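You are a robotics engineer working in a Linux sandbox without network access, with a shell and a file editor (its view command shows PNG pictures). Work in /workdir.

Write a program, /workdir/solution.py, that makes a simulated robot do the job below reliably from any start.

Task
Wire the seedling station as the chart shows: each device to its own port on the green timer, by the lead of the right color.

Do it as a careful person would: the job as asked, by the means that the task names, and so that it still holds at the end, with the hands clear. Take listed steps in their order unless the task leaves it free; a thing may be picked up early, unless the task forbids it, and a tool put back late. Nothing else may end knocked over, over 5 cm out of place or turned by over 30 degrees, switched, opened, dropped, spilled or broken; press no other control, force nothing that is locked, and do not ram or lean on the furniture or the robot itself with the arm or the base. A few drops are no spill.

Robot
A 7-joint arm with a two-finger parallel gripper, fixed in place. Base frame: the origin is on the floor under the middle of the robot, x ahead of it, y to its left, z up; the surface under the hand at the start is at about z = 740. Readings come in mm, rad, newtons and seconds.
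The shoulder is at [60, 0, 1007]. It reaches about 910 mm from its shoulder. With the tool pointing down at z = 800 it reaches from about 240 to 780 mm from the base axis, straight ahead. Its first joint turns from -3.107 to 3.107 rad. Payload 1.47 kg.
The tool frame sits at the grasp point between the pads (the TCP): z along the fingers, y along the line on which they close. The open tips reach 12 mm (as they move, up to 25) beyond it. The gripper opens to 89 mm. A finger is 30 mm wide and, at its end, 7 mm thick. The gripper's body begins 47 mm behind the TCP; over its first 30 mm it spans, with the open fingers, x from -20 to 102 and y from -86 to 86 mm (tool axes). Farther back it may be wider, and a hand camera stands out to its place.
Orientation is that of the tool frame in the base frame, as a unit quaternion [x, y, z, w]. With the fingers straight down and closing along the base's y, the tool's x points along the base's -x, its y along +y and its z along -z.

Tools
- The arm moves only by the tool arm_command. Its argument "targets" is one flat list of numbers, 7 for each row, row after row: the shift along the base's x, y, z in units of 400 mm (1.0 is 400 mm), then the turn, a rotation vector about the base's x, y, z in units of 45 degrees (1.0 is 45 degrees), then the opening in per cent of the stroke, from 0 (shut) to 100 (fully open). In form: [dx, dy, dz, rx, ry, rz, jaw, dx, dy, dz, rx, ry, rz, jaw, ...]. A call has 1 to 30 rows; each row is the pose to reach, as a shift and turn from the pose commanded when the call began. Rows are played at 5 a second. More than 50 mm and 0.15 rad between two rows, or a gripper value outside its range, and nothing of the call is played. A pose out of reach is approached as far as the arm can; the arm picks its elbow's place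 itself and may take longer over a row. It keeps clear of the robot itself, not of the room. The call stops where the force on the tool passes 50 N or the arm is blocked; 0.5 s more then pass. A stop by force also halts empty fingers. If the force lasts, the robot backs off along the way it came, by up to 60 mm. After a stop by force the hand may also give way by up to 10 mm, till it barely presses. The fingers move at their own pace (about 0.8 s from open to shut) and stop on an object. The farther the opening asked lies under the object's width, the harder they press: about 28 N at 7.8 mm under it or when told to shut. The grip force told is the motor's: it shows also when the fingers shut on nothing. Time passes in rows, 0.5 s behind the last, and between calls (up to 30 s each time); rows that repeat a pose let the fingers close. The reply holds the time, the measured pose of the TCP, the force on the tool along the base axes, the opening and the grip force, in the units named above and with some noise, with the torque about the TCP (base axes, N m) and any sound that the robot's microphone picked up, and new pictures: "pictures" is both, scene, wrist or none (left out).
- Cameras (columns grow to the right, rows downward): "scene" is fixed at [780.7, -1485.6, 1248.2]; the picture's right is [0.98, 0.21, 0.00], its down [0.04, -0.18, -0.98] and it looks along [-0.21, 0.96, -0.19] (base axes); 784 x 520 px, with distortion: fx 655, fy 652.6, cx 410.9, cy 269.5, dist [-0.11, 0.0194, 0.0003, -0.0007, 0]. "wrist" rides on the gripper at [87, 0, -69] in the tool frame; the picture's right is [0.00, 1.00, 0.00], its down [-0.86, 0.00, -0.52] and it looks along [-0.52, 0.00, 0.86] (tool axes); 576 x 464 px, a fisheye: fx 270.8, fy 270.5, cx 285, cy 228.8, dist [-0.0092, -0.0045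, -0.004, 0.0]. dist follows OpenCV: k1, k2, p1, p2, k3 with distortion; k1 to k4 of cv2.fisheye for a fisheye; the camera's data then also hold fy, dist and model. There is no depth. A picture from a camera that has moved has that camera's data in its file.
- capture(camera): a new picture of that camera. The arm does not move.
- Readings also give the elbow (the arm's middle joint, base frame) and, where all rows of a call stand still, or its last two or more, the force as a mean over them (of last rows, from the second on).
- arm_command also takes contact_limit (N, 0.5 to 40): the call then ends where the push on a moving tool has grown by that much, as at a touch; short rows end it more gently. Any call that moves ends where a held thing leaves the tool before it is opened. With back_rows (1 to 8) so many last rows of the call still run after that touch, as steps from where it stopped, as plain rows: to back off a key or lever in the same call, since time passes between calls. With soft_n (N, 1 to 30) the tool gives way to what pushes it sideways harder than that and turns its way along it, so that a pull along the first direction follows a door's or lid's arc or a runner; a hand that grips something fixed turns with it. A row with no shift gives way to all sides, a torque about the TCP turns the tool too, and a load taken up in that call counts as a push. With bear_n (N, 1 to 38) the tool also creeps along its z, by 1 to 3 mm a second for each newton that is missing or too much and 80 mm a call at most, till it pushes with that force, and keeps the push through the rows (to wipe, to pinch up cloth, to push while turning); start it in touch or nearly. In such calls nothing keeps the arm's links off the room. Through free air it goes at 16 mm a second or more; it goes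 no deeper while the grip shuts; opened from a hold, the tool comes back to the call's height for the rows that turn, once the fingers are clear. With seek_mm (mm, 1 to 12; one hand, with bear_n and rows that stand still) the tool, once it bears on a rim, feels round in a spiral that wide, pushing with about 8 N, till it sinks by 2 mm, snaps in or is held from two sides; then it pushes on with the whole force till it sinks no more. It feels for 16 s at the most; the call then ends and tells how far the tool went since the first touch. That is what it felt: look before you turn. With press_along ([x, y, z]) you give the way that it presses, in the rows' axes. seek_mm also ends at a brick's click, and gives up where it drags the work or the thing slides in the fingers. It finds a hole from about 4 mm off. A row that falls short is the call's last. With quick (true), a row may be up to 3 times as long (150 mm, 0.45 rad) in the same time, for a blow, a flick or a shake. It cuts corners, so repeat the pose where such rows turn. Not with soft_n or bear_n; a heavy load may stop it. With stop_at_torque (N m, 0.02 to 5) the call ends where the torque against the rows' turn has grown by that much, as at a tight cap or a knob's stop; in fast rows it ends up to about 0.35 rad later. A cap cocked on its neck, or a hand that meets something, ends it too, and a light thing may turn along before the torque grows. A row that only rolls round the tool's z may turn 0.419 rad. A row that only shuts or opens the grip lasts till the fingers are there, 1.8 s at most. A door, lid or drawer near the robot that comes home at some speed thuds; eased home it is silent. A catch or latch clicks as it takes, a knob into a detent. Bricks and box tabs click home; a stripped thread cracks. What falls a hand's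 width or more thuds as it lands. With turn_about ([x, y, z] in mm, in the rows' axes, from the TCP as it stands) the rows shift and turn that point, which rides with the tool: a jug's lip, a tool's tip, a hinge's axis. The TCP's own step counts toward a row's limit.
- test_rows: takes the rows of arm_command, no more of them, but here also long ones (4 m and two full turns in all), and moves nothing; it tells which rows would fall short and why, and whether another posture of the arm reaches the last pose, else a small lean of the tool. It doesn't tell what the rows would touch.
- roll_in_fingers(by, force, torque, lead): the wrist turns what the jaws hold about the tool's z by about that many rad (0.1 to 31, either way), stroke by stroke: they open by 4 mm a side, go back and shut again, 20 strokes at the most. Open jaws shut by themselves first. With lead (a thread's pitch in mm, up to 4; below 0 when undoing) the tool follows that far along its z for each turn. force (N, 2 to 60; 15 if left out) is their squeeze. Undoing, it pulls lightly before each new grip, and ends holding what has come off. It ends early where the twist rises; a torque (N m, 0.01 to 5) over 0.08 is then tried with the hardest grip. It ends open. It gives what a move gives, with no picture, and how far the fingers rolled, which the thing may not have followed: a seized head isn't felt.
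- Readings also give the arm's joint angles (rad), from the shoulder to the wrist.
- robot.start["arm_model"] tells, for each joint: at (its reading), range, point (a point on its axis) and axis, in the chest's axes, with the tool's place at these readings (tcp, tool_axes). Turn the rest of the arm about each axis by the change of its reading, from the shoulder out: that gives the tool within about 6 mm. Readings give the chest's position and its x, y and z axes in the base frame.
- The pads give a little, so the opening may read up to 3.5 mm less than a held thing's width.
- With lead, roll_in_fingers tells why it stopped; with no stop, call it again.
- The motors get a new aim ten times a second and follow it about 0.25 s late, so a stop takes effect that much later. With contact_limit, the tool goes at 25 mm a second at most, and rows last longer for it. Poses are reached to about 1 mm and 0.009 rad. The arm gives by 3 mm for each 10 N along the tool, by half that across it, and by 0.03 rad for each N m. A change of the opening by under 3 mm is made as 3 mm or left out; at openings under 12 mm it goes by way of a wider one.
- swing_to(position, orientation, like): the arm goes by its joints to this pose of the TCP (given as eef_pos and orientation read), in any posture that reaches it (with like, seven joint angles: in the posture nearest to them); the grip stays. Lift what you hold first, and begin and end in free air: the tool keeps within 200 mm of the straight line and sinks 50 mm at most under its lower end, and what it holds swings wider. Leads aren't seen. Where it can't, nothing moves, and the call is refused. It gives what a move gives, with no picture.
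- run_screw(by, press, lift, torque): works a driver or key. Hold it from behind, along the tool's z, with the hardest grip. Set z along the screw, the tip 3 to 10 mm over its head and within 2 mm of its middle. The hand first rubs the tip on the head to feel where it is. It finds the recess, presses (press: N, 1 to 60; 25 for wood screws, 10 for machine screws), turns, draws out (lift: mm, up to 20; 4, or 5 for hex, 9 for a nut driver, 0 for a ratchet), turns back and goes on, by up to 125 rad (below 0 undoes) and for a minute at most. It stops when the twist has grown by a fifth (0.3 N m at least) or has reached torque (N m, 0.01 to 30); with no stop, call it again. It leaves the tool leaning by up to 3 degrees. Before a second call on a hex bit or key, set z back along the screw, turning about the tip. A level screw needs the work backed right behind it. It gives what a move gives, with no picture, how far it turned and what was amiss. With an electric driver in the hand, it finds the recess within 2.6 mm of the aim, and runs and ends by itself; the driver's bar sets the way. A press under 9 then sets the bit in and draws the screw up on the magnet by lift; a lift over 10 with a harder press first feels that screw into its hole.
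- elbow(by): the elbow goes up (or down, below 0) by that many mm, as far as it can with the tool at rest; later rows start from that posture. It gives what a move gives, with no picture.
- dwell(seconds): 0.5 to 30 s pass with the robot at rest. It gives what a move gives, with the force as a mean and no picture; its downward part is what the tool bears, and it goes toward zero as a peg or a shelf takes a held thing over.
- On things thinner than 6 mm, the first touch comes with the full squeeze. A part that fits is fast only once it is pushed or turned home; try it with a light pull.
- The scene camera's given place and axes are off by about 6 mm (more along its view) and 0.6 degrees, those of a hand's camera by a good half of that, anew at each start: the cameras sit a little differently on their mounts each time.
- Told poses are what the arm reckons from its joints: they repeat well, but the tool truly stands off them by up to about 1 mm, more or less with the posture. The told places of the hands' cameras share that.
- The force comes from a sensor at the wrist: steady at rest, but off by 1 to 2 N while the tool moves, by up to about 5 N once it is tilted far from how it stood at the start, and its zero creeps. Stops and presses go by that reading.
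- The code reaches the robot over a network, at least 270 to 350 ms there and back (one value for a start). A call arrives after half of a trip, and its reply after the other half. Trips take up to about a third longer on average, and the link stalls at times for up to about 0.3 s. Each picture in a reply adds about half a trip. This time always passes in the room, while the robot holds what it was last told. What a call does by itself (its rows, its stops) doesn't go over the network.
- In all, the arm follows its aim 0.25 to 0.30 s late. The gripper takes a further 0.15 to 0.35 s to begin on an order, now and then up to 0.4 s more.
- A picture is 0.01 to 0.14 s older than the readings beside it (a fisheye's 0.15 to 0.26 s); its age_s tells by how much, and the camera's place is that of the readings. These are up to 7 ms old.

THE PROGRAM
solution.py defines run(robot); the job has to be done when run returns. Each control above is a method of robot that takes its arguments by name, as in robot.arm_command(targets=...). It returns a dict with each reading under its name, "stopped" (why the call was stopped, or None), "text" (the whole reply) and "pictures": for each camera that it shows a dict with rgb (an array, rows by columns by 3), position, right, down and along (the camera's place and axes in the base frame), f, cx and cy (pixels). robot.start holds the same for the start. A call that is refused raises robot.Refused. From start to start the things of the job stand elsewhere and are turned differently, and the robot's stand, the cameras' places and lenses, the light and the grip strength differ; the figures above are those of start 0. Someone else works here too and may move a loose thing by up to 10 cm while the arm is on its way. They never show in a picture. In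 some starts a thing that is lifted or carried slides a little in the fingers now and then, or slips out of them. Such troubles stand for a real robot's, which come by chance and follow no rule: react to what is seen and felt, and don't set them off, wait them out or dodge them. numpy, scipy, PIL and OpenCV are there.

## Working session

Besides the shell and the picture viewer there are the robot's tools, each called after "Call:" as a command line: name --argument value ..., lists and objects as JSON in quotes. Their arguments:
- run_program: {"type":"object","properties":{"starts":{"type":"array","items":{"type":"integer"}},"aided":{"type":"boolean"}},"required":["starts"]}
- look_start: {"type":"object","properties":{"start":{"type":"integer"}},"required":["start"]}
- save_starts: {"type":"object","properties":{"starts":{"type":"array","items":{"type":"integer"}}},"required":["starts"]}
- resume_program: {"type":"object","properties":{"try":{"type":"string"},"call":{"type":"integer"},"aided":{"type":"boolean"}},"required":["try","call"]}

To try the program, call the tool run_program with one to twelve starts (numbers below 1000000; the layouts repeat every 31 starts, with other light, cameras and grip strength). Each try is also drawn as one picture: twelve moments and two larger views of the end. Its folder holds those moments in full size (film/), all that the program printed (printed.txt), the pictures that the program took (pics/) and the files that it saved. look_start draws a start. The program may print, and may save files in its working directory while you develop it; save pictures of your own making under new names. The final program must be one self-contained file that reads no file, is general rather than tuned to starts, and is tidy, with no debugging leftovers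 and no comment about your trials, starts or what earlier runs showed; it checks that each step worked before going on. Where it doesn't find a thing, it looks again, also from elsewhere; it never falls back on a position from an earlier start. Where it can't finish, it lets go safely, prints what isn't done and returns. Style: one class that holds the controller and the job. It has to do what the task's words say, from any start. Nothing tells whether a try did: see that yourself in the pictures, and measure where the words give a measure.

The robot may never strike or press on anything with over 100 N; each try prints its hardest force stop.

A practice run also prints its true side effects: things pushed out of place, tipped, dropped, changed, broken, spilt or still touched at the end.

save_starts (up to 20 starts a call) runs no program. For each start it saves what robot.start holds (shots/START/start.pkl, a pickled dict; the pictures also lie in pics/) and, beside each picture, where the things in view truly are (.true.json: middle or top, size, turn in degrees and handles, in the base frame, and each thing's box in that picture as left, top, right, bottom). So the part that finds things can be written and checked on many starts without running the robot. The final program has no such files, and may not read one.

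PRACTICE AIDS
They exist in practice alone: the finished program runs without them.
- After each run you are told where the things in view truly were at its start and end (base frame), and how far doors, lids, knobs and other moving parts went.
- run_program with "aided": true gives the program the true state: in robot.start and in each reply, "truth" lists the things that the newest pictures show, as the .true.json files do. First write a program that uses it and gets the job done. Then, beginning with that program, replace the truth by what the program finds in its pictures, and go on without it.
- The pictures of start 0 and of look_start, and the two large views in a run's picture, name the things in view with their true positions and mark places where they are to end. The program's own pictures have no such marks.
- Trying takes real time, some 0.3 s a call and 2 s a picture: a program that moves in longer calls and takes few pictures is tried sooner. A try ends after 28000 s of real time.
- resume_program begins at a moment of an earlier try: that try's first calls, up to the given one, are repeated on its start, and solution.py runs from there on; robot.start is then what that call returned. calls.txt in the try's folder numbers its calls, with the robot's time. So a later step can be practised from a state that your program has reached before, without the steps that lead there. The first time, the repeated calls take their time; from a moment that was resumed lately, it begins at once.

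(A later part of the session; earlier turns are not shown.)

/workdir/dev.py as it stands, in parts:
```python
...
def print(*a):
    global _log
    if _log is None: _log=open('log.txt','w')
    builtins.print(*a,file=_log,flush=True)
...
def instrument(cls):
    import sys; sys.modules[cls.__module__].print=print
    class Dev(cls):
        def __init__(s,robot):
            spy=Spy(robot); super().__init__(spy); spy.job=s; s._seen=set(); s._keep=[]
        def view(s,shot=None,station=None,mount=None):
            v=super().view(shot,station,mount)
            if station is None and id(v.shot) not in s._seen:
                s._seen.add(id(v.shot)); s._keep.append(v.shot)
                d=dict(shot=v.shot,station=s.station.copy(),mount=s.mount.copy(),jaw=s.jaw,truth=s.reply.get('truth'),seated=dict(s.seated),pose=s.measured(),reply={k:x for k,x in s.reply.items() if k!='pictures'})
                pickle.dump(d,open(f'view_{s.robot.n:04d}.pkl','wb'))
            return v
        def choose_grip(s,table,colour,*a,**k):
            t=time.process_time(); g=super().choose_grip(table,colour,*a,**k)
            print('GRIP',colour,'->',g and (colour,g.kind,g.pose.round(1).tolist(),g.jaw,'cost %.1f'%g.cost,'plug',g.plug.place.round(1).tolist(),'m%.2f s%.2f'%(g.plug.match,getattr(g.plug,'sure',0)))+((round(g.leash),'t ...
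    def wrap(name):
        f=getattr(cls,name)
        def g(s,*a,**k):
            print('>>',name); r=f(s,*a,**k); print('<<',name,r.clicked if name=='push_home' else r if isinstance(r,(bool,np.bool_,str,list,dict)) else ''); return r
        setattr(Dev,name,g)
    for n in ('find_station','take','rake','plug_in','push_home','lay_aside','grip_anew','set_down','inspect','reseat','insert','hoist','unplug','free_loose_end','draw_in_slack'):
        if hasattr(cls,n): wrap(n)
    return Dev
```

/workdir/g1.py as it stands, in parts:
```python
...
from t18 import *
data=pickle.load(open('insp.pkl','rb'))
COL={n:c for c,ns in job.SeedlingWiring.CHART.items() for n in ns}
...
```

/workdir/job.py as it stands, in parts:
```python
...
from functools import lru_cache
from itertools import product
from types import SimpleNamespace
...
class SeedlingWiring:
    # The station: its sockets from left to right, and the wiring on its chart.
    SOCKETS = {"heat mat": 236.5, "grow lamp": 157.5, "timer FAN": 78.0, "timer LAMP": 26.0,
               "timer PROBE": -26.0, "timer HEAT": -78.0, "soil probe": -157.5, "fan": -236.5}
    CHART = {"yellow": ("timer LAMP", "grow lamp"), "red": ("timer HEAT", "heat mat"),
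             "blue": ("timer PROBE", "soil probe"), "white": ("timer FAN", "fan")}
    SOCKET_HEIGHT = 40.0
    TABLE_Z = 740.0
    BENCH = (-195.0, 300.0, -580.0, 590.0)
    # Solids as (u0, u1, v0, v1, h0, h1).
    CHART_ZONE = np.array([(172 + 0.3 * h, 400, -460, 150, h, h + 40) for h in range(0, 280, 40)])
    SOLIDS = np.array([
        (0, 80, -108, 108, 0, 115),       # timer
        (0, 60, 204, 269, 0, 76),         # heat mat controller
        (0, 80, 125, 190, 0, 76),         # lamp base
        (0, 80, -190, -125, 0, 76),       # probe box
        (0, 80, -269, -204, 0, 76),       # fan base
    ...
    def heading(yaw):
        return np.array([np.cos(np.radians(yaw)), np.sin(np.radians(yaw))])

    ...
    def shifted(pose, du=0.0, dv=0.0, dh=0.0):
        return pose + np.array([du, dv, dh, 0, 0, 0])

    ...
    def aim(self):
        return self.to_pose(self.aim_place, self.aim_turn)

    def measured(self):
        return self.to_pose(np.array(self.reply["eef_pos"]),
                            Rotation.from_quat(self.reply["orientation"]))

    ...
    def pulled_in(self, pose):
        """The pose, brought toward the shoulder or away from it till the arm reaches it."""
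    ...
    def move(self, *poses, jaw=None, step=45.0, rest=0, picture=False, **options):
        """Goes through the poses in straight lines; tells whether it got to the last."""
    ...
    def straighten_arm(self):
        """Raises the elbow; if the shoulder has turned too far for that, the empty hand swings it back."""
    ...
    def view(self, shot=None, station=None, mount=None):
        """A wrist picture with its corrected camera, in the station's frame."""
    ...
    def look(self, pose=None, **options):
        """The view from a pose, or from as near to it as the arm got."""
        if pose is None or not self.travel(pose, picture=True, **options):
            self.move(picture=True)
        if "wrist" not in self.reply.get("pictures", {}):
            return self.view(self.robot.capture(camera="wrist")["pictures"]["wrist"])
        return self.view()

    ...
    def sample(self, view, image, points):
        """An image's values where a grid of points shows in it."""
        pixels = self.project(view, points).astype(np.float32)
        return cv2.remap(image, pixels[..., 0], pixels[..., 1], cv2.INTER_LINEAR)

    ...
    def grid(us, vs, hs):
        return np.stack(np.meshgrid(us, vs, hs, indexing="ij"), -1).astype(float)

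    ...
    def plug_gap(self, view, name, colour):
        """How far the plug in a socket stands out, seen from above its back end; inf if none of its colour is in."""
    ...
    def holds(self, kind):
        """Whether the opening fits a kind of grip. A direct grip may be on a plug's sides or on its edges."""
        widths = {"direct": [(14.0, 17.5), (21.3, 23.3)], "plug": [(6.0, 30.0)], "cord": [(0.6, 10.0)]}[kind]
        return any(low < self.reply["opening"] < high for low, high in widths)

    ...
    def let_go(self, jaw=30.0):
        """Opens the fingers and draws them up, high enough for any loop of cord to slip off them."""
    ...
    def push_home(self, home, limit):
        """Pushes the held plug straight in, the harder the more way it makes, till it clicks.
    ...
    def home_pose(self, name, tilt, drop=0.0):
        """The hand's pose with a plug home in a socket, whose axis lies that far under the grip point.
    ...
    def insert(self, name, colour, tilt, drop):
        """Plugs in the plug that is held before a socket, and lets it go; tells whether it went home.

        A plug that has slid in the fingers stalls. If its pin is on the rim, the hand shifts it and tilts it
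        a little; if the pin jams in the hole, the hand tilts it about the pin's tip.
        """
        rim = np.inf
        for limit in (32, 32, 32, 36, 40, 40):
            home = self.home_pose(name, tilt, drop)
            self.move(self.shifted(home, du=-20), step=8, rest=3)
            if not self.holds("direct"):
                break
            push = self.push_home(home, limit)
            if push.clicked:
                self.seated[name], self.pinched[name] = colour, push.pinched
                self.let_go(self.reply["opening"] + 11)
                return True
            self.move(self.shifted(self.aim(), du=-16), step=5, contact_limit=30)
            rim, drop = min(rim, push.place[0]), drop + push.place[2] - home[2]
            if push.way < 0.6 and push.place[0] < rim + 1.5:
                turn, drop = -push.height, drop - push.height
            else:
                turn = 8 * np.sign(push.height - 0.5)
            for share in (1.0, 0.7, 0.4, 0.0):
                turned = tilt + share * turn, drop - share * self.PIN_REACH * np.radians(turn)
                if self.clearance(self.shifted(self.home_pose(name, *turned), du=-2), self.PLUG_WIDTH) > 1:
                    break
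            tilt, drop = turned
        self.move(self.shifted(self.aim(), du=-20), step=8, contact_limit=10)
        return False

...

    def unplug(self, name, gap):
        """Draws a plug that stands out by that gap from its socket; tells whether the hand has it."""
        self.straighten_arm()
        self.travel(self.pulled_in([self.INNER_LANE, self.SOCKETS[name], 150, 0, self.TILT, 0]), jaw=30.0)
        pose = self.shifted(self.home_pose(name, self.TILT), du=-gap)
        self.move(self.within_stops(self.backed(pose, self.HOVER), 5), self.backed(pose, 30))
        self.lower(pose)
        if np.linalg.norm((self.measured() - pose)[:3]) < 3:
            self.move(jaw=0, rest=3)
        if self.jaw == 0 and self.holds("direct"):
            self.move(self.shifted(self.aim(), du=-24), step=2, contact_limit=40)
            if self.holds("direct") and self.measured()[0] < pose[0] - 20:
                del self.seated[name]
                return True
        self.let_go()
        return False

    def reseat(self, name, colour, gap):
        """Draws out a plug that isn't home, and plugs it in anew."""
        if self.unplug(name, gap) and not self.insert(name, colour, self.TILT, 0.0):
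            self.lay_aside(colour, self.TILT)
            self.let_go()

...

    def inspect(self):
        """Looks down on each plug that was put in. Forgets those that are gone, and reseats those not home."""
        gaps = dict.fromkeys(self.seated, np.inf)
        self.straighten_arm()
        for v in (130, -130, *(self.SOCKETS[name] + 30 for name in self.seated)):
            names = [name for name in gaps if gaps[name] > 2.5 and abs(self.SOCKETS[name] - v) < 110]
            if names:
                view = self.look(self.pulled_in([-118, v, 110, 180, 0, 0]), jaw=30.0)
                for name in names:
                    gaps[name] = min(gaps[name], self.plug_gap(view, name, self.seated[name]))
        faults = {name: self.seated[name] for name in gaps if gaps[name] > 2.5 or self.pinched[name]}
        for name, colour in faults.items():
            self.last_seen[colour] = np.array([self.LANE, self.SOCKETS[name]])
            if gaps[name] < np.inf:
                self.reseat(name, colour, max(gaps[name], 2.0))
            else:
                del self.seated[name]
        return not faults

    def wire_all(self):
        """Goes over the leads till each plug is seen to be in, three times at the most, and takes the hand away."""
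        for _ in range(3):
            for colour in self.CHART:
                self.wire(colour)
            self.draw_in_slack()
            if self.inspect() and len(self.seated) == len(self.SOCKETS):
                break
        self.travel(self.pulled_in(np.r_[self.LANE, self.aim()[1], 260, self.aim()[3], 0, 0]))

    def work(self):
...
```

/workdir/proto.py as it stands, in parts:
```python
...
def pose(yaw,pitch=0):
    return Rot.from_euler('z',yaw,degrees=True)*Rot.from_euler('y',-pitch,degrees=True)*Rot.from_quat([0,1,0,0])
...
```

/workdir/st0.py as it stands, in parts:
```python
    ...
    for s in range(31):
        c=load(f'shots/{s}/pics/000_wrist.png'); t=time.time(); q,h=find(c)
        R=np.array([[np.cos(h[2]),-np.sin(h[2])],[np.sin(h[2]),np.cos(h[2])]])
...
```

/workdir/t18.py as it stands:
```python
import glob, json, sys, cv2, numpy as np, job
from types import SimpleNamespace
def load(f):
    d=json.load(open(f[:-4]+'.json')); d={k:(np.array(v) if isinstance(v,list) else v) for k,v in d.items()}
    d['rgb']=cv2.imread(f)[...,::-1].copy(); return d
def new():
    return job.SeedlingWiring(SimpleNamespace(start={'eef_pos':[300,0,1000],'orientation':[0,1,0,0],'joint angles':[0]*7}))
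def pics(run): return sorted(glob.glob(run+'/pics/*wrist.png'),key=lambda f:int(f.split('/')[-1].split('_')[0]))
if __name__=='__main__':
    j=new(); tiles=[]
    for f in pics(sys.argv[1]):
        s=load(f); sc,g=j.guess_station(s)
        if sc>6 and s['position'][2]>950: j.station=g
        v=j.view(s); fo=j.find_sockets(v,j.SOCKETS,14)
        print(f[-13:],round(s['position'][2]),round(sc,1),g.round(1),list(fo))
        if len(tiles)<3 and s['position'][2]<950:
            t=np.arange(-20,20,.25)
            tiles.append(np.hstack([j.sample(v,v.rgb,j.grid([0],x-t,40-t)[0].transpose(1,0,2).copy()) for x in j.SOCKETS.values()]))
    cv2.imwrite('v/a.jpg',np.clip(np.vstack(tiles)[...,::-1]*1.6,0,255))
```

```bash
cd /workdir; L=runs/046_start809/log.txt; grep -n "snap" $L | cut -c1-170; grep -n TRUE $L | tail -2 | cut -c1-600; awk '/>> insert/{c++} c==5' $L | cut -c1-160 | head -90
```

```text
45:  #36 arm_ t=102.1 at=[-22.6, 158.9, 41.4, -0.3, 15.0, 0.0] F=[-14.8, 0.4, -1.3] w=15.9 q137=1.1,-0.0,-2.6  heard: snap
104:  #79 arm_ t=208.0 at=[-23.7, 28.1, 41.7, 0.1, 14.7, -2.1] F=[-16.2, 0.1, -2.1] w=15.9 q137=0.8,-0.1,-3.0  heard: snap
167:  #126 arm_ t=335.9 at=[-23.9, -75.7, 45.3, -0.2, 14.9, -0.0] F=[-16.1, -0.2, -2.5] w=15.9 q137=0.4,0.2,2.8  heard: snap
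239:  #182 arm_ t=500.0 at=[-23.8, 238.7, 41.0, 0.0, 15.1, 0.2] F=[-19.5, -0.1, -0.8] w=15.9 q137=0.9,0.3,-2.3  heard: snap
376:  #289 arm_ t=717.7 at=[-23.4, -154.5, 41.7, -0.1, 15.4, -0.3] F=[-11.4, 0.4, -1.9] w=15.9 q137=0.3,0.1,2.5  heard: snap
426:  #329 arm_ t=809.5 at=[-21.1, -22.9, 42.7, 0.2, 15.1, -5.8] F=[-10.8, 1.0, -1.7] w=15.9 q137=0.0,0.6,-2.7  heard: snap
472:  #365 arm_ t=894.1 at=[-23.9, 79.9, 41.1, -0.0, 15.1, -0.2] F=[-10.5, 1.0, -1.2] w=15.9 q137=0.8,0.1,-2.9  heard: snap
528:  #409 arm_ t=1004.7 at=[-19.3, -233.4, 41.1, 0.1, 16.7, -18.0] F=[-14.1, 0.3, -2.4] w=15.9 q137=0.1,0.1,-2.9  heard: snap
569:  #439 arm_ t=1076.3 at=[-23.6, 239.2, 40.9, -0.0, 15.0, -0.1] F=[-18.4, 0.8, -2.5] w=15.9 q137=0.5,0.7,-2.1  heard: snap
596:  #458 arm_ t=1118.1 at=[-24.8, 79.9, 39.4, -0.1, 14.7, 0.1] F=[-10.6, 1.1, -1.0] w=15.9 q137=0.6,0.3,-2.8  heard: snap
635:  #485 arm_ t=1184.0 at=[-24.4, 80.2, 41.1, -0.3, 14.8, 0.1] F=[-10.5, 1.0, -0.4] w=15.9 q137=0.6,0.2,-2.8  heard: snap
672:  #510 arm_ t=1247.2 at=[-25.4, 79.9, 40.1, 0.0, 14.8, -0.0] F=[-10.3, 1.3, -0.4] w=15.9 q137=0.7,0.2,-2.8  heard: snap
651:  #494 arm_ t=1213.6 at=[-117.8, 4.5, 110.1, -179.8, 0.1, -0.0] F=[1.4, 0.5, 0.3] w=30.0 q137=0.3,0.4,-0.1 PIC TRUE r[-17,238,40]/0/90 r[-16,-76,40]/-1/91 y[-17,27,40]/-1/91 y[-17,158,40]/2/91 b[-16,-156,40]/0/90 b[-17,-25,40]/0/91 w[-16,-235,40]/-1/90 w[-17,79,40]/0/91
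652:  #495 arm_ t=1215.7 at=[-118.4, 107.9, 109.8, 179.8, 0.0, 0.0] F=[1.4, 1.2, 0.4] w=30.0 q137=0.4,0.6,0.1 PIC TRUE r[-17,238,40]/0/90 r[-16,-76,40]/-1/91 y[-17,27,40]/-1/91 y[-17,158,40]/2/91 b[-16,-156,40]/0/90 b[-17,-25,40]/0/91 w[-17,79,40]/0/91
>> insert
  #207 arm_ t=580.5 at=[-41.1, -157.4, 42.3, -0.1, 15.2, 0.2] F=[0.2, 0.2, 0.1] w=15.9 q137=0.3,0.1,2.5  
>> push_home
  #208 arm_ t=582.5 at=[-33.4, -157.4, 41.7, 0.4, 15.6, -0.4] F=[-0.2, 0.6, 0.2] w=15.9 q137=0.3,0.1,2.5  stopped in row 6: the force on the tool changed by as 
  #209 arm_ t=583.8 at=[-33.5, -157.5, 41.7, 0.4, 15.6, -0.4] F=[-0.2, 0.6, 0.2] w=15.9 q137=0.3,0.1,2.5  
  #210 arm_ t=585.4 at=[-33.4, -157.3, 41.6, 0.0, 15.0, 0.2] F=[-3.2, 1.7, 0.5] w=15.9 q137=0.3,0.1,2.5  
  #211 arm_ t=586.8 at=[-33.3, -156.9, 41.5, -0.3, 14.9, 0.3] F=[-8.5, 1.4, 2.0] w=15.9 q137=0.3,0.0,2.5  
  #212 arm_ t=588.3 at=[-33.3, -157.2, 41.6, 0.1, 14.6, -0.2] F=[-12.1, 1.9, 2.1] w=15.9 q137=0.4,0.0,2.5  
  #213 arm_ t=589.8 at=[-33.4, -157.0, 41.6, -0.3, 15.1, 0.1] F=[-16.1, 1.2, 2.2] w=15.9 q137=0.4,0.0,2.5  
  #214 arm_ t=591.5 at=[-33.4, -157.1, 42.4, -0.1, 15.2, -0.0] F=[-0.5, 0.7, 0.0] w=15.9 q137=0.3,0.0,2.5  
<< push_home False
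  #215 arm_ t=593.3 at=[-49.2, -157.6, 41.4, -0.1, 15.2, -0.0] F=[0.5, 0.4, 0.1] w=15.9 q137=0.3,0.1,2.4  
  #216 arm_ t=595.2 at=[-41.0, -157.1, 44.7, -0.1, 21.2, 0.2] F=[0.2, 0.2, 0.3] w=15.9 q137=0.2,0.2,2.2  
>> push_home
  #217 arm_ t=597.3 at=[-33.6, -158.0, 43.8, -0.2, 21.6, 0.1] F=[-0.6, 0.6, 0.4] w=15.9 q137=0.2,0.2,2.2  stopped in row 6: the force on the tool changed by as 
  #218 arm_ t=598.6 at=[-33.6, -157.8, 43.8, -0.1, 21.6, 0.1] F=[-0.1, 0.5, 0.2] w=15.9 q137=0.2,0.2,2.2  
  #219 arm_ t=600.1 at=[-33.7, -158.1, 44.2, -0.1, 20.9, -0.0] F=[-3.6, 0.4, 0.7] w=15.9 q137=0.3,0.2,2.2  
  #220 arm_ t=601.6 at=[-33.7, -158.4, 44.2, 0.1, 21.0, -0.1] F=[-8.0, 0.5, 2.1] w=15.9 q137=0.2,0.2,2.2  
  #221 arm_ t=603.1 at=[-33.7, -158.2, 44.1, -0.0, 20.8, 0.5] F=[-13.5, 1.2, 3.4] w=15.9 q137=0.2,0.2,2.2  
  #222 arm_ t=604.8 at=[-33.7, -158.3, 44.2, 0.0, 21.3, -0.2] F=[-0.2, 0.4, 0.1] w=15.9 q137=0.2,0.2,2.2  
<< push_home False
  #223 arm_ t=606.7 at=[-50.4, -158.2, 44.9, 0.0, 21.1, -0.1] F=[0.4, 0.6, 0.3] w=15.9 q137=0.2,0.2,2.2  
  #224 arm_ t=608.6 at=[-40.9, -157.6, 43.5, -0.0, 20.1, 0.2] F=[0.2, 0.3, 0.2] w=15.9 q137=0.3,0.2,2.3  
>> push_home
  #225 arm_ t=610.6 at=[-33.6, -157.2, 42.7, 0.0, 19.8, -0.2] F=[-0.1, 0.4, 0.3] w=15.9 q137=0.3,0.1,2.3  stopped in row 6: the force on the tool changed by as 
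  #226 arm_ t=612.0 at=[-33.7, -157.3, 43.7, 0.0, 19.8, -0.2] F=[0.0, 0.4, 0.3] w=15.9 q137=0.3,0.1,2.3  
  #227 arm_ t=613.4 at=[-33.7, -157.5, 43.4, -0.1, 19.7, -0.2] F=[-4.2, 0.1, 1.5] w=15.9 q137=0.3,0.1,2.3  
  #228 arm_ t=615.0 at=[-33.7, -157.7, 43.4, 0.4, 19.7, 0.3] F=[-8.8, 0.8, 1.2] w=15.9 q137=0.3,0.1,2.3  
  #229 arm_ t=616.5 at=[-33.7, -157.3, 43.7, -0.3, 19.3, 0.3] F=[-12.9, 1.3, 2.0] w=15.9 q137=0.3,0.1,2.3  
  #230 arm_ t=618.0 at=[-33.7, -157.4, 43.5, -0.1, 19.5, 0.2] F=[-16.2, 0.6, 1.8] w=15.9 q137=0.3,0.1,2.3  
  #231 arm_ t=619.7 at=[-33.7, -157.8, 43.1, 0.2, 20.0, 0.0] F=[-0.0, 0.3, 0.4] w=15.9 q137=0.3,0.1,2.3  
<< push_home False
  #232 arm_ t=621.4 at=[-49.6, -157.4, 43.2, 0.2, 20.0, 0.0] F=[0.6, 0.6, 0.3] w=15.9 q137=0.2,0.2,2.2  
  #233 arm_ t=623.2 at=[-41.0, -157.3, 43.8, -0.3, 21.3, 0.2] F=[0.4, 0.4, 0.3] w=15.9 q137=0.2,0.2,2.2  
>> push_home
  #234 arm_ t=625.2 at=[-33.8, -158.0, 43.9, 0.2, 21.7, 0.1] F=[-0.4, 0.6, 0.7] w=15.9 q137=0.2,0.2,2.2  stopped in row 6: the force on the tool changed by as m
  #235 arm_ t=626.5 at=[-33.9, -158.0, 44.7, 0.2, 21.7, 0.1] F=[0.1, 0.3, 0.4] w=15.9 q137=0.2,0.2,2.2  
  #236 arm_ t=628.0 at=[-33.8, -158.0, 44.2, 0.1, 21.0, -0.2] F=[-4.0, 0.6, 1.7] w=15.9 q137=0.3,0.2,2.2  
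  #237 arm_ t=629.6 at=[-33.8, -157.9, 44.2, -0.1, 21.1, 0.1] F=[-7.1, 0.3, 0.7] w=15.9 q137=0.3,0.2,2.2  
  #238 arm_ t=631.1 at=[-33.8, -157.8, 44.1, -0.5, 21.2, 0.1] F=[-12.6, 0.9, 1.9] w=15.9 q137=0.3,0.2,2.2  
  #239 arm_ t=632.6 at=[-33.8, -158.1, 44.2, 0.2, 21.1, 0.2] F=[-15.7, 1.4, 2.2] w=15.9 q137=0.3,0.2,2.2  
  #240 arm_ t=634.2 at=[-33.8, -158.1, 44.1, 0.2, 21.5, 0.1] F=[-0.2, 0.3, 0.3] w=15.9 q137=0.2,0.2,2.2  
<< push_home False
  #241 arm_ t=636.0 at=[-49.6, -158.1, 43.4, 0.2, 21.5, 0.1] F=[0.5, 0.4, 0.3] w=15.9 q137=0.2,0.2,2.1  
  #242 arm_ t=637.9 at=[-40.7, -157.0, 45.1, -0.3, 22.0, -0.2] F=[0.2, 0.2, 0.2] w=15.9 q137=0.2,0.2,2.2  
>> push_home
  #243 arm_ t=640.0 at=[-33.8, -157.8, 43.4, 0.2, 22.0, -0.2] F=[-0.5, 0.4, 0.4] w=15.9 q137=0.2,0.2,2.2  stopped in row 6: the force on the tool changed by as 
  #244 arm_ t=641.3 at=[-33.6, -157.7, 44.4, 0.2, 22.0, -0.2] F=[-0.1, 0.4, 0.4] w=15.9 q137=0.2,0.2,2.2  
  #245 arm_ t=642.9 at=[-33.7, -157.9, 44.1, 0.0, 21.5, -0.1] F=[-3.7, 0.2, 1.1] w=15.9 q137=0.2,0.2,2.2  
  #246 arm_ t=644.4 at=[-33.7, -158.0, 43.9, -0.1, 21.6, 0.3] F=[-9.9, 1.0, 3.1] w=15.9 q137=0.2,0.2,2.2  
  #247 arm_ t=645.9 at=[-33.7, -157.8, 44.0, -0.3, 21.5, -0.1] F=[-12.6, 0.7, 1.9] w=15.9 q137=0.3,0.2,2.2  
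  #248 arm_ t=647.6 at=[-33.7, -157.9, 44.0, -0.0, 21.5, 0.4] F=[-15.9, 1.1, 1.8] w=15.9 q137=0.2,0.2,2.2  
  #249 arm_ t=649.3 at=[-33.7, -157.9, 43.9, -0.0, 21.6, 0.2] F=[-0.4, 0.5, 0.4] w=15.9 q137=0.2,0.2,2.2  
<< push_home False
  #250 arm_ t=651.0 at=[-50.1, -158.1, 43.7, -0.0, 21.6, 0.2] F=[0.5, 0.4, 0.1] w=15.9 q137=0.2,0.2,2.1  
  #251 arm_ t=652.9 at=[-40.8, -157.1, 43.0, -0.1, 20.9, -0.1] F=[0.4, 0.2, 0.2] w=15.9 q137=0.3,0.2,2.2  
>> push_home
  #252 arm_ t=655.0 at=[-33.6, -157.9, 43.4, -0.3, 20.2, 0.1] F=[-0.1, 0.2, 0.4] w=15.9 q137=0.3,0.1,2.3  stopped in row 6: the force on the tool changed by as 
  #253 arm_ t=656.3 at=[-33.6, -158.3, 43.3, -0.2, 20.6, -0.1] F=[-0.1, 0.2, 0.2] w=15.9 q137=0.3,0.1,2.3  
  #254 arm_ t=657.8 at=[-33.6, -158.2, 43.4, 0.1, 20.5, 0.5] F=[-3.5, -0.2, 0.4] w=15.9 q137=0.3,0.1,2.2  
  #255 arm_ t=659.4 at=[-33.6, -158.2, 43.5, -0.1, 20.2, 0.1] F=[-9.0, 0.6, 1.8] w=15.9 q137=0.3,0.1,2.3  
  #256 arm_ t=660.9 at=[-33.6, -158.3, 43.5, 0.2, 20.2, -0.0] F=[-13.0, 0.7, 2.2] w=15.9 q137=0.3,0.1,2.3  
  #257 arm_ t=662.5 at=[-33.5, -158.0, 43.3, -0.2, 20.5, -0.1] F=[-16.3, 0.5, 1.6] w=15.9 q137=0.3,0.1,2.3  
  #258 arm_ t=664.2 at=[-33.6, -157.8, 43.5, 0.4, 20.8, 0.4] F=[-0.5, 0.2, 0.2] w=15.9 q137=0.3,0.2,2.2  
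<< push_home False
  #259 arm_ t=665.9 at=[-49.2, -157.8, 43.6, 0.3, 20.7, 0.3] F=[0.6, 0.3, 0.2] w=15.9 q137=0.2,0.2,2.2  
  #260 arm_ t=667.6 at=[-69.2, -157.4, 43.2, 0.4, 20.8, 0.3] F=[0.4, 0.4, 0.4] w=15.9 q137=0.2,0.2,2.1  
<< insert False
>> lay_aside
  #261 arm_ t=668.7 at=[-69.8, -157.7, 43.2, 0.3, 15.4, -0.1] F=[0.4, 0.5, 0.6] w=15.9 q137=0.3,0.1,2.4  
  #262 arm_ t=670.0 at=[-69.5, -157.5, 43.5, 0.3, 15.5, -0.1] F=[0.4, 0.2, 0.2] w=15.9 q137=0.3,0.1,2.4 PIC TRUE r[-17,238,39]/0/92 r[-16,-76,40]/-1/91 y[-17,27
  #263 arm_ t=671.6 at=[-69.5, -157.5, 43.5, 0.3, 15.5, -0.1] F=[0.4, 0.3, 0.2] w=15.9 q137=0.3,0.1,2.4  
  #264 arm_ t=673.5 at=[-59.7, -179.8, 43.5, 0.2, 15.5, -0.1] F=[0.4, 0.4, 0.3] w=15.9 q137=0.3,0.1,2.3  
  #265 arm_ t=675.3 at=[-50.3, -199.6, 43.7, 0.2, 15.5, -0.1] F=[0.4, 0.6, 0.5] w=15.9 q137=0.2,0.0,2.3  
>> set_down
  #266 arm_ t=677.6 at=[-49.6, -199.9, 10.5, 0.3, 15.5, -0.1] F=[0.2, 0.5, 1.6] w=15.9 q137=0.2,0.1,2.3  
<< set_down 
<< lay_aside True
>> grip_anew
  #267 arm_ t=679.3 at=[-50.5, -199.6, 9.7, 0.3, 15.1, 0.1] F=[0.4, 0.4, 1.2] w=20.8 q137=0.2,0.1,2.3  
  #268 arm_ t=680.4 at=[-49.3, -199.7, 9.8, 0.2, 15.5, -0.1] F=[0.4, 0.4, 0.4] w=20.8 q137=0.2,0.1,2.3  
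  #269 arm_ t=682.3 at=[-49.4, -199.8, 9.8, 0.2, 15.5, -0.1] F=[0.4, 0.3, 0.5] w=15.9 q137=0.2,0.1,2.3  
<< grip_anew True
  #270 arm_ t=685.6 at=[-65.1, -199.0, 67.7, 0.3, 15.5, -0.1] F=[0.4, 0.3, 0.2] w=15.9 q137=0.3,0.0,2.3  
  #271 arm_ t=686.8 at=[-65.5, -200.5, 67.3, 0.3, 15.5, -0.1] F=[0.4, 0.1, 0.1] w=15.9 q137=0.2,0.0,2.3  
  #272 arm_ t=689.9 at=[-120.5, -200.1, 70.5, 0.2, 15.5, -0.2] F=[0.5, 0.4, 0.4] w=15.9 q137=0.2,0.0,2.2  
  #273 arm_ t=691.3 at=[-119.6, -188.0, 69.5, 0.3, 15.7, 0.3] F=[0.3, 0.3, 0.1] w=15.9 q137=0.2,0.0,2.2  
  #274 arm_ t=692.5 at=[-120.3, -179.2, 70.8, 0.2, 15.5, -0.2] F=[0.4, 0.3, 0.3] w=15.9 q137=0.2,0.0,2.3  
  #275 arm_ t=693.9 at=[-120.1, -167.9, 69.8, -0.2, 15.5, -0.2] F=[0.5, -0.1, 0.2] w=15.9 q137=0.2,0.0,2.3  
  #276 arm_ t=695.2 at=[-119.7, -157.3, 70.5, 0.2, 15.7, 0.3] F=[0.6, 0.3, 0.2] w=15.9 q137=0.3,0.1,2.3  
```

```bash
cd /workdir; cat > g3.py <<'EOF'
import pickle, sys, numpy as np
from t18 import *
data={d[0]:d for d in pickle.load(open('insp.pkl','rb'))}
COL={n:c for c,ns in job.SeedlingWiring.CHART.items() for n in ns}
items=[('025_start41/pics/543','grow lamp'),('029_start357/pics/520','grow lamp'),('025_start109/pics/556','grow lamp'),('037_start512/pics/558','grow lamp'),
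('045_start809/pics/418','grow lamp'),('045_start809/pics/418','timer FAN'),('045_start809/pics/421','grow lamp'),('045_start809/pics/421','timer FAN'),('045_start809/pics/419','soil probe'),
('042_start634/pics/372','timer FAN'),('042_start634/pics/372','timer LAMP'),('042_start634/pics/376','timer LAMP'),('042_start634/pics/376','timer PROBE'),('027_start216/pics/325','timer FAN'),('028_start230/pics/436','timer FAN'),('029_start388/pics/538','grow lamp'),('030_start402/pics/330','fan'),('037_start520/pics/0','fan')]
tiles=[]
for f,n in items:
    run='runs/'+f.split('/')[0]; _,st,mo,fs=data[run]
    f='runs/'+f+'_wrist.png' if not f.endswith('/0') else fs[1][0]
    j=new(); j.station,j.mount=st,mo; v=j.view(load(f))
    im=j.sample(v,v.rgb,j.grid(np.arange(10,-70,-.25),j.SOCKETS[n]-np.arange(-22,22,.25),[40])[:,:,0])[...,::-1].copy()
    for u in (0,-32): cv2.line(im,(0,int((10-u)*4)),(20,int((10-u)*4)),(0,255,0),1)
    cv2.putText(im,run[-3:]+' %.1f'%j.plug_gap(v,n,COL[n]),(2,310),0,.5,(0,255,255),2); tiles.append(im)
cv2.imwrite('v/a.jpg',np.vstack([np.hstack(tiles[:9]),np.hstack(tiles[9:])]))
for k in ('runs/045_start809','runs/030_start402','runs/037_start520','runs/037_start513','runs/045_start815','runs/045_start807'): print(k,data[k][1].round(2),data[k][2].round(4))
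EOF
python g3.py
```

```text
runs/045_start809 [432.36 331.36  45.05] [ 1.3000e-03 -2.5000e-03 -2.1000e-03  1.1070e-01  3.5332e+00  8.3880e-01]
runs/030_start402 [467.78 368.53  45.63] [-6.0000e-03 -2.4000e-03  6.0000e-03  1.5628e+00  4.0018e+00 -2.4062e+00]
runs/037_start520 [ 4.8746e+02  7.9240e+01 -2.0000e-01] [-6.400e-03 -2.000e-04 -5.700e-03  2.418e-01 -6.575e-01 -9.090e-01]
runs/037_start513 [ 4.3848e+02 -1.2223e+02 -2.4000e-01] [ 1.2000e-03 -3.9000e-03  2.0000e-03 -1.4530e-01  8.3680e-01 -5.1633e+00]
runs/045_start815 [396.56 296.89  45.02] [ 1.0300e-02  7.6000e-03  1.0000e-04 -3.2658e+00 -1.0038e+00  1.1115e+00]
runs/045_start807 [430.63 332.91  45.  ] [-4.4000e-03 -1.5000e-03 -3.3000e-03  7.3930e-01 -1.4277e+00  4.5828e+00]
```

```bash
cd /workdir; cat > g4.py <<'EOF'
import re,glob,numpy as np
R={}
for d in sorted(glob.glob('runs/02[2-9]_*')+glob.glob('runs/0[3-9]*')):
    try: L=open(d+'/log.txt').read().split('\n')
    except: continue
    on=False; P=[]
    for l in L:
        m=re.search(r'#(\d+) arm_ .*at=(\[.*?\]) F=(\[.*?\]) w=(\S+)',l)
        if m and not on: pre=(np.array(eval(m[2])),np.array(eval(m[3])))
        if l.startswith('>> push_home'): rows=[];on=True
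        elif l.startswith('<< push_home'):
            on=False; ok='True' in l
            if len(rows)>2: P.append((ok,pre[0],rows[-2][0],rows[-2][1]-pre[1],rows[-1][0],rows[1][0],rows[-1][2]))
        elif on and m: rows.append((np.array(eval(m[2])),np.array(eval(m[3])),int(m[1])))
    if P: R[d[5:]]=P
import pickle; pickle.dump(R,open('pushes.pkl','wb'))
S=np.array([236.5,157.5,78,26,-26,-78,-157.5,-236.5])
meds=[];res=[]
for k,P in R.items():
    off=np.array([(p[4][1]-S[abs(S-p[4][1]).argmin()],p[4][1],p[4][5]) for p in P if p[0]])
    if len(off)<6: continue
    m=np.median(off[:,0]); meds.append((round(m,1),k,len(P)-len(off))); res+=list(np.c_[off[:,0]-m,off[:,1:]])
meds.sort(); res=np.array(res)
print(len(meds),np.percentile([m[0] for m in meds],[0,5,25,50,75,95,100])); print(meds[:6],meds[-6:],sep='\n')
print('resid',np.percentile(res[:,0],[1,5,25,50,75,95,99]).round(1))
for s in S: k=abs(res[:,1]-s)<10; print(s,np.percentile(res[k,0],[5,50,95]).round(1))
for lo,hi in ((0,.4),(.4,.8),(.8,1.2),(1.2,5)):
    x=[m[2] for m in meds if lo<=abs(m[0])<hi]; print(lo,hi,len(x),np.mean(x).round(2),sorted(x)[-5:])
EOF
python g4.py
```

```text
32 [-1.    -0.79  -0.4   -0.05   0.2    0.745  2.2  ]
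[(np.float64(-1.0), '024_start90', 0), (np.float64(-0.9), '025_start90', 0), (np.float64(-0.7), '025_start81', 0), (np.float64(-0.6), '025_start66', 0), (np.float64(-0.6), '029_start264', 3), (np.float64(-0.5), '024_start66', 0)]
[(np.float64(0.3), '025_start38', 0), (np.float64(0.5), '024_start72', 0), (np.float64(0.6), '024_start78', 1), (np.float64(0.7), '029_start388', 3), (np.float64(0.8), '024_start38', 6), (np.float64(2.2), '046_start809', 7)]
resid [-1.6 -0.9 -0.2  0.   0.2  0.7  1. ]
236.5 [-1.5  0.2  0.7]
157.5 [-1.6 -0.5 -0.1]
78.0 [-0.3 -0.1  0.2]
26.0 [-0.6 -0.1  0.4]
-26.0 [-0.2  0.1  0.5]
-78.0 [-0.6  0.   0.4]
-157.5 [0.1 0.5 0.9]
-236.5 [-0.4  0.   0.4]
0 0.4 18 0.67 [1, 2, 3, 3, 3]
0.4 0.8 10 0.9 [0, 1, 2, 3, 3]
0.8 1.2 3 2.0 [0, 0, 6]
1.2 5 1 7.0 [7]
```

View /workdir/v/a.jpg

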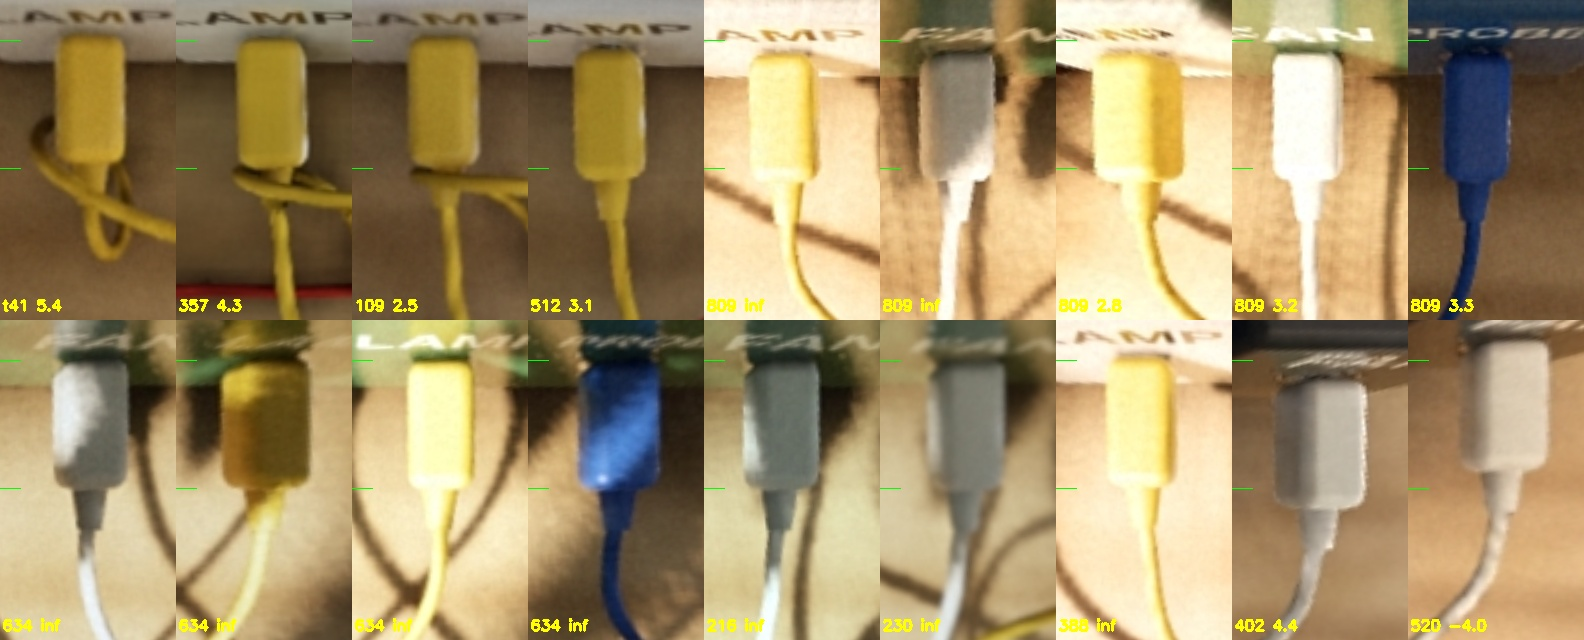

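```bash
cd /workdir; python - <<'EOF'
import re
def sub(f,a,b):
    s=open(f).read(); assert s.count(a)==1,(f,a); open(f,'w').write(s.replace(a,b))
H='parts/60_handling.py'; J='parts/70_job.py'
sub('parts/00_head.py','from itertools import product','from itertools import cycle, product')
sub(H,'''        A plug that has slid in the fingers stalls. If its pin is on the rim, the hand shifts it and tilts it
        a little; if the pin jams in the hole, the hand tilts it about the pin's tip.
        """
        rim = np.inf
        for limit in (32, 32, 32, 36, 40, 40):
            home = self.home_pose(name, tilt, drop)
            self.move(self.shifted(home, du=-20), step=8, rest=3)
            if not self.holds("direct"):
                break
            push = self.push_home(home, limit)
            if push.clicked:
                self.seated[name], self.pinched[name] = colour, push.pinched
''','''        A plug that has slid in the fingers stalls. If its pin is on the rim, the hand shifts it and tilts it
        a little, or tries to either side if its height is right; if the pin jams in the hole, the hand tilts it
        about the pin's tip. Where it goes in corrects the station's place.
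        """
        rim, side, sides = np.inf, 0.0, cycle((2.0, -2.0, 0.0))
        for limit in (32, 32, 32, 36, 40, 40):
            home = self.shifted(self.home_pose(name, tilt, drop), dv=side)
            self.move(self.shifted(home, du=-20), step=8, rest=3)
            if not self.holds("direct"):
                break
            push = self.push_home(home, limit)
            if push.clicked:
                self.seated[name], self.pinched[name] = colour, push.pinched
                miss = np.clip(side + push.place[1] - home[1], -4, 4)
                self.station[:2] += 0.4 * miss * self.heading(self.station[2] + 90)
''')
sub(H,'''                turn, drop = -push.height, drop - push.height
''','''                turn, drop = -push.height, drop - push.height
                side = next(sides) if abs(push.height) < 2 else side
''')
sub(H,'''    def unplug(self, name, gap):
        """Draws a plug that stands out by that gap from its socket; tells whether the hand has it."""
''','''    def grip_seated(self, name, gap):
        """Shuts the fingers on a plug that stands out by that gap from its socket; tells whether they hold it."""
''')
sub(H,'''        if self.jaw == 0 and self.holds("direct"):
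            self.move(self.shifted(self.aim(), du=-24), step=2, contact_limit=40)
            if self.holds("direct") and self.measured()[0] < pose[0] - 20:
''','''        return self.jaw == 0 and self.holds("direct")

    def unplug(self, name, gap):
        """Draws a plug that stands out by that gap from its socket; tells whether the hand has it."""
        if self.grip_seated(name, gap):
            out = self.shifted(self.aim(), du=-24)
            self.move(out, step=2, contact_limit=40)
            if self.holds("direct") and self.measured()[0] < out[0] + 4:
''')
s=open(J).read()
a=s.index('    def inspect(self):'); b=s.index('    def wire_all(self):')
s=s[:a]+'''    def measure_gaps(self):
        """Looks down on the plugs that were put in: how much farther each stands out than most, inf if unseen."""
        gaps, usual = dict.fromkeys(self.seated, np.inf), 0.0
        self.straighten_arm()
        for v in (130, -130, *(self.SOCKETS[name] + 30 for name in self.seated)):
            names = [name for name in gaps if gaps[name] - usual > self.PLAY and abs(self.SOCKETS[name] - v) < 110]
            if names:
                view = self.look(self.pulled_in([-118, v, 110, 180, 0, 0]), jaw=30.0)
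                for name in names:
                    gaps[name] = min(gaps[name], self.plug_gap(view, name, self.seated[name]))
                usual = np.clip(np.median([gap for gap in gaps.values() if gap < np.inf] or [0]), -4, 4)
        return {name: gap - usual for name, gap in gaps.items()}

    def inspect(self):
        """Reseats the plugs that aren't home, and feels for those that don't show; tells whether all were in."""
        sound = True
        for name, gap in self.measure_gaps().items():
            colour = self.seated[name]
            if gap == np.inf:
                if not self.grip_seated(name, 0.0):
                    del self.seated[name]
                self.let_go()
            if name not in self.seated or self.pinched[name] or self.PLAY < gap < np.inf:
                sound, self.last_seen[colour] = False, np.array([self.LANE, self.SOCKETS[name]])
                if name in self.seated:
                    self.reseat(name, colour, max(gap, 2.0) if gap < np.inf else 2.0)
        return sound

'''+s[b:]
open(J,'w').write(s)
sub('parts/00_head.py','''    SOCKET_HEIGHT = 40.0
''','''    SOCKET_HEIGHT = 40.0
    PLAY = 2.5           # how far a plug that is home may seem to stand out
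''')
EOF
bash build.sh; diff solution_v13.py job.py; python -c "import job"; awk 'length>120' job.py; cat > g5.py <<'EOF'
import pickle,numpy as np
R=pickle.load(open('pushes.pkl','rb'))
for k,P in R.items():
    seq=[]
    for p in P:
        seq.append(f"[#{p[6]} v{p[1][1]:.1f} h{p[1][2]:.1f} t{p[1][4]:.0f} u{p[5][0]:.1f}>{p[2][0]:.1f} dv{p[2][1]-p[1][1]:.1f} F{p[3].round(1).tolist()}]")
        if p[0]:
            if len(seq)>2: print(k,*seq,sep='\n    ')
            seq=[]
EOF
python g5.py
```

```text
11c11
< from itertools import product
---
> from itertools import cycle, product
29a30
>     PLAY = 2.5           # how far a plug that is home may seem to stand out
1197c1198,1199
<         a little; if the pin jams in the hole, the hand tilts it about the pin's tip.
---
>         a little, or tries to either side if its height is right; if the pin jams in the hole, the hand tilts it
>         about the pin's tip. Where it goes in corrects the station's place.
1199c1201
<         rim = np.inf
---
>         rim, side, sides = np.inf, 0.0, cycle((2.0, -2.0, 0.0))
1201c1203
<             home = self.home_pose(name, tilt, drop)
---
>             home = self.shifted(self.home_pose(name, tilt, drop), dv=side)
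1207a1210,1211
>                 miss = np.clip(side + push.place[1] - home[1], -4, 4)
>                 self.station[:2] += 0.4 * miss * self.heading(self.station[2] + 90)
1213a1218
>                 side = next(sides) if abs(push.height) < 2 else side
1248,1249c1253,1254
<     def unplug(self, name, gap):
<         """Draws a plug that stands out by that gap from its socket; tells whether the hand has it."""
---
>     def grip_seated(self, name, gap):
>         """Shuts the fingers on a plug that stands out by that gap from its socket; tells whether they hold it."""
1257,1259c1262,1269
<         if self.jaw == 0 and self.holds("direct"):
<             self.move(self.shifted(self.aim(), du=-24), step=2, contact_limit=40)
<             if self.holds("direct") and self.measured()[0] < pose[0] - 20:
---
>         return self.jaw == 0 and self.holds("direct")
> 
>     def unplug(self, name, gap):
>         """Draws a plug that stands out by that gap from its socket; tells whether the hand has it."""
>         if self.grip_seated(name, gap):
>             out = self.shifted(self.aim(), du=-24)
>             self.move(out, step=2, contact_limit=40)
>             if self.holds("direct") and self.measured()[0] < out[0] + 4:
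1343,1345c1353,1355
<     def inspect(self):
<         """Looks down on each plug that was put in. Forgets those that are gone, and reseats those not home."""
<         gaps = dict.fromkeys(self.seated, np.inf)
---
>     def measure_gaps(self):
>         """Looks down on the plugs that were put in: how much farther each stands out than most, inf if unseen."""
>         gaps, usual = dict.fromkeys(self.seated, np.inf), 0.0
1348c1358
<             names = [name for name in gaps if gaps[name] > 2.5 and abs(self.SOCKETS[name] - v) < 110]
---
>             names = [name for name in gaps if gaps[name] - usual > self.PLAY and abs(self.SOCKETS[name] - v) < 110]
1353,1360c1363,1379
<         faults = {name: self.seated[name] for name in gaps if gaps[name] > 2.5 or self.pinched[name]}
<         for name, colour in faults.items():
<             self.last_seen[colour] = np.array([self.LANE, self.SOCKETS[name]])
<             if gaps[name] < np.inf:
<                 self.reseat(name, colour, max(gaps[name], 2.0))
<             else:
<                 del self.seated[name]
<         return not faults
---
>                 usual = np.clip(np.median([gap for gap in gaps.values() if gap < np.inf] or [0]), -4, 4)
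>         return {name: gap - usual for name, gap in gaps.items()}
> 
>     def inspect(self):
>         """Reseats the plugs that aren't home, and feels for those that don't show; tells whether all were in."""
>         sound = True
>         for name, gap in self.measure_gaps().items():
>             colour = self.seated[name]
>             if gap == np.inf:
>                 if not self.grip_seated(name, 0.0):
>                     del self.seated[name]
>                 self.let_go()
>             if name not in self.seated or self.pinched[name] or self.PLAY < gap < np.inf:
>                 sound, self.last_seen[colour] = False, np.array([self.LANE, self.SOCKETS[name]])
>                 if name in self.seated:
>                     self.reseat(name, colour, max(gap, 2.0) if gap < np.inf else 2.0)
>         return sound
023_start47
    [#36 v-78.6 h39.5 t15 u-31.7>-29.0 dv-0.5 F[-34.0, 0.0, 3.2]]
    [#49 v-77.5 h35.6 t23 u-31.2>-29.2 dv-1.7 F[-28.4, 0.2, 3.1]]
    [#64 v-79.1 h40.9 t15 u-31.3>-28.5 dv0.4 F[-33.5, 0.2, 3.2]]
    [#78 v-78.1 h44.6 t7 u-30.9>-21.0 dv0.1 F[-21.0, 0.3, -0.9]]
023_start47
    [#117 v236.2 h41.2 t15 u-32.8>-25.2 dv-0.7 F[-33.6, -2.2, 1.4]]
    [#126 v236.8 h37.5 t22 u-33.0>-33.0 dv0.6 F[-15.4, -1.2, 1.8]]
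    [#140 v237.6 h38.6 t26 u-33.0>-24.6 dv-0.6 F[-20.1, 0.6, -1.0]]
024_start38
    [#503 v-25.7 h39.8 t10 u-31.2>-24.1 dv0.5 F[-34.6, 0.1, 1.8]]
    [#518 v-26.7 h35.7 t18 u-29.0>-25.8 dv1.1 F[-35.0, -0.3, 2.0]]
    [#534 v-25.5 h40.7 t10 u-29.8>-24.0 dv0.2 F[-32.5, -0.2, 2.0]]
    [#550 v-26.1 h36.4 t18 u-30.7>-25.0 dv0.5 F[-37.5, -0.5, 2.4]]
    [#571 v-25.5 h41.2 t10 u-30.6>-22.0 dv0.5 F[-36.5, -1.3, 2.0]]
    [#592 v-26.1 h36.7 t18 u-30.4>-21.5 dv0.7 F[-39.5, -2.3, 3.7]]
    [#637 v-25.8 h40.6 t10 u-31.7>-22.9 dv0.2 F[-14.5, -0.6, -1.3]]
025_start40
    [#253 v-77.7 h45.0 t15 u-34.2>-34.2 dv-0.2 F[-17.1, -0.8, 2.0]]
    [#268 v-77.8 h39.2 t4 u-34.5>-29.5 dv-0.7 F[-32.3, 0.9, 1.5]]
    [#281 v-78.1 h43.2 t-4 u-34.8>-25.6 dv-0.4 F[-15.7, -0.1, -3.3]]
029_start109
    [#294 v236.0 h42.2 t14 u-30.1>-30.1 dv1.1 F[-15.9, -1.4, 1.1]]
    [#308 v236.2 h44.7 t22 u-30.3>-27.2 dv0.6 F[-32.4, -1.8, 1.1]]
    [#324 v236.9 h39.7 t30 u-28.4>-25.0 dv0.2 F[-35.5, -1.9, 1.4]]
    [#337 v237.1 h36.0 t38 u-29.8>-20.7 dv-0.2 F[-14.7, 0.3, -2.3]]
029_start264
    [#240 v236.4 h40.8 t15 u-31.2>-27.2 dv-0.7 F[-34.2, -2.0, 2.3]]
    [#255 v234.4 h46.0 t7 u-30.9>-28.0 dv-0.2 F[-33.7, -2.2, 3.1]]
    [#271 v235.8 h42.3 t15 u-31.7>-27.4 dv-0.1 F[-35.7, -1.5, 2.7]]
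    [#285 v236.6 h38.3 t23 u-31.2>-22.4 dv0.2 F[-18.6, -0.3, -2.5]]
029_start295
    [#205 v-77.7 h40.6 t15 u-34.6>-34.5 dv-1.1 F[-15.6, -0.4, 1.7]]
    [#221 v-78.3 h41.1 t18 u-37.2>-31.1 dv-0.7 F[-33.6, 0.2, 0.0]]
    [#236 v-77.6 h43.3 t11 u-33.8>-19.0 dv-1.7 F[-20.3, -0.1, 2.6]]
046_start809
    [#214 v-157.4 h42.3 t15 u-33.5>-33.4 dv0.4 F[-16.3, 1.0, 2.1]]
    [#222 v-157.1 h44.7 t21 u-33.6>-33.7 dv-1.1 F[-13.7, 1.0, 3.1]]
    [#231 v-157.6 h43.5 t20 u-33.7>-33.7 dv0.2 F[-16.4, 0.3, 1.6]]
    [#240 v-157.3 h43.8 t21 u-33.9>-33.8 dv-0.8 F[-16.1, 1.0, 1.9]]
    [#249 v-157.0 h45.1 t22 u-33.6>-33.7 dv-0.9 F[-16.1, 0.9, 1.6]]
    [#258 v-157.1 h43.0 t21 u-33.6>-33.5 dv-0.9 F[-16.7, 0.3, 1.4]]
    [#290 v-157.5 h42.1 t16 u-32.9>-23.4 dv3.0 F[-11.9, 0.1, -2.1]]
```

```bash
cd /workdir; python - <<'EOF'
J='parts/70_job.py'; H='parts/60_handling.py'
s=open(J).read()
a=s.index('    def inspect(self):'); b=s.index('    def wire_all(self):')
s=s[:a]+'''    def inspect(self):
        """Feels for the plugs that don't show, and reseats those that aren't home; tells whether all were in."""
        gaps = self.measure_gaps()
        for name in gaps:
            if gaps[name] == np.inf and self.feel_for(name):
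                gaps[name] = 0.0
        faults = {name: self.seated[name] for name in gaps if gaps[name] > self.PLAY or self.pinched[name]}
        for name, colour in faults.items():
            self.last_seen[colour] = np.array([self.LANE, self.SOCKETS[name]])
            if gaps[name] < np.inf:
                self.reseat(name, colour, max(gaps[name], 2.0))
            else:
                del self.seated[name]
        return not faults

'''+s[b:]
open(J,'w').write(s)
s=open(H).read()
s=s.replace('''    def unplug(self, name, gap):
''','''    def feel_for(self, name):
        """Whether the fingers find a plug in a socket."""
        found = self.grip_seated(name, 0.0)
        self.let_go()
        return found

    def unplug(self, name, gap):
''')
open(H,'w').write(s)
EOF
bash build.sh; python -c "import job"; awk 'length>120' job.py
sed -i "s/'draw_in_slack'):/'draw_in_slack','feel_for','measure_gaps'):/" dev.py
cat > devfeel.py <<'EOF'
import sys; sys.path.insert(0,'/workdir')
import numpy as np, job, dev
def run(robot):
    s=dev.instrument(job.SeedlingWiring)(robot)
    pg=s.plug_gap
    s.plug_gap=lambda v,n,c: np.inf if n in ('fan','timer LAMP') else pg(v,n,c)
    s.work()
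EOF
cp devfeel.py solution.py
```

```text
(no output)
```

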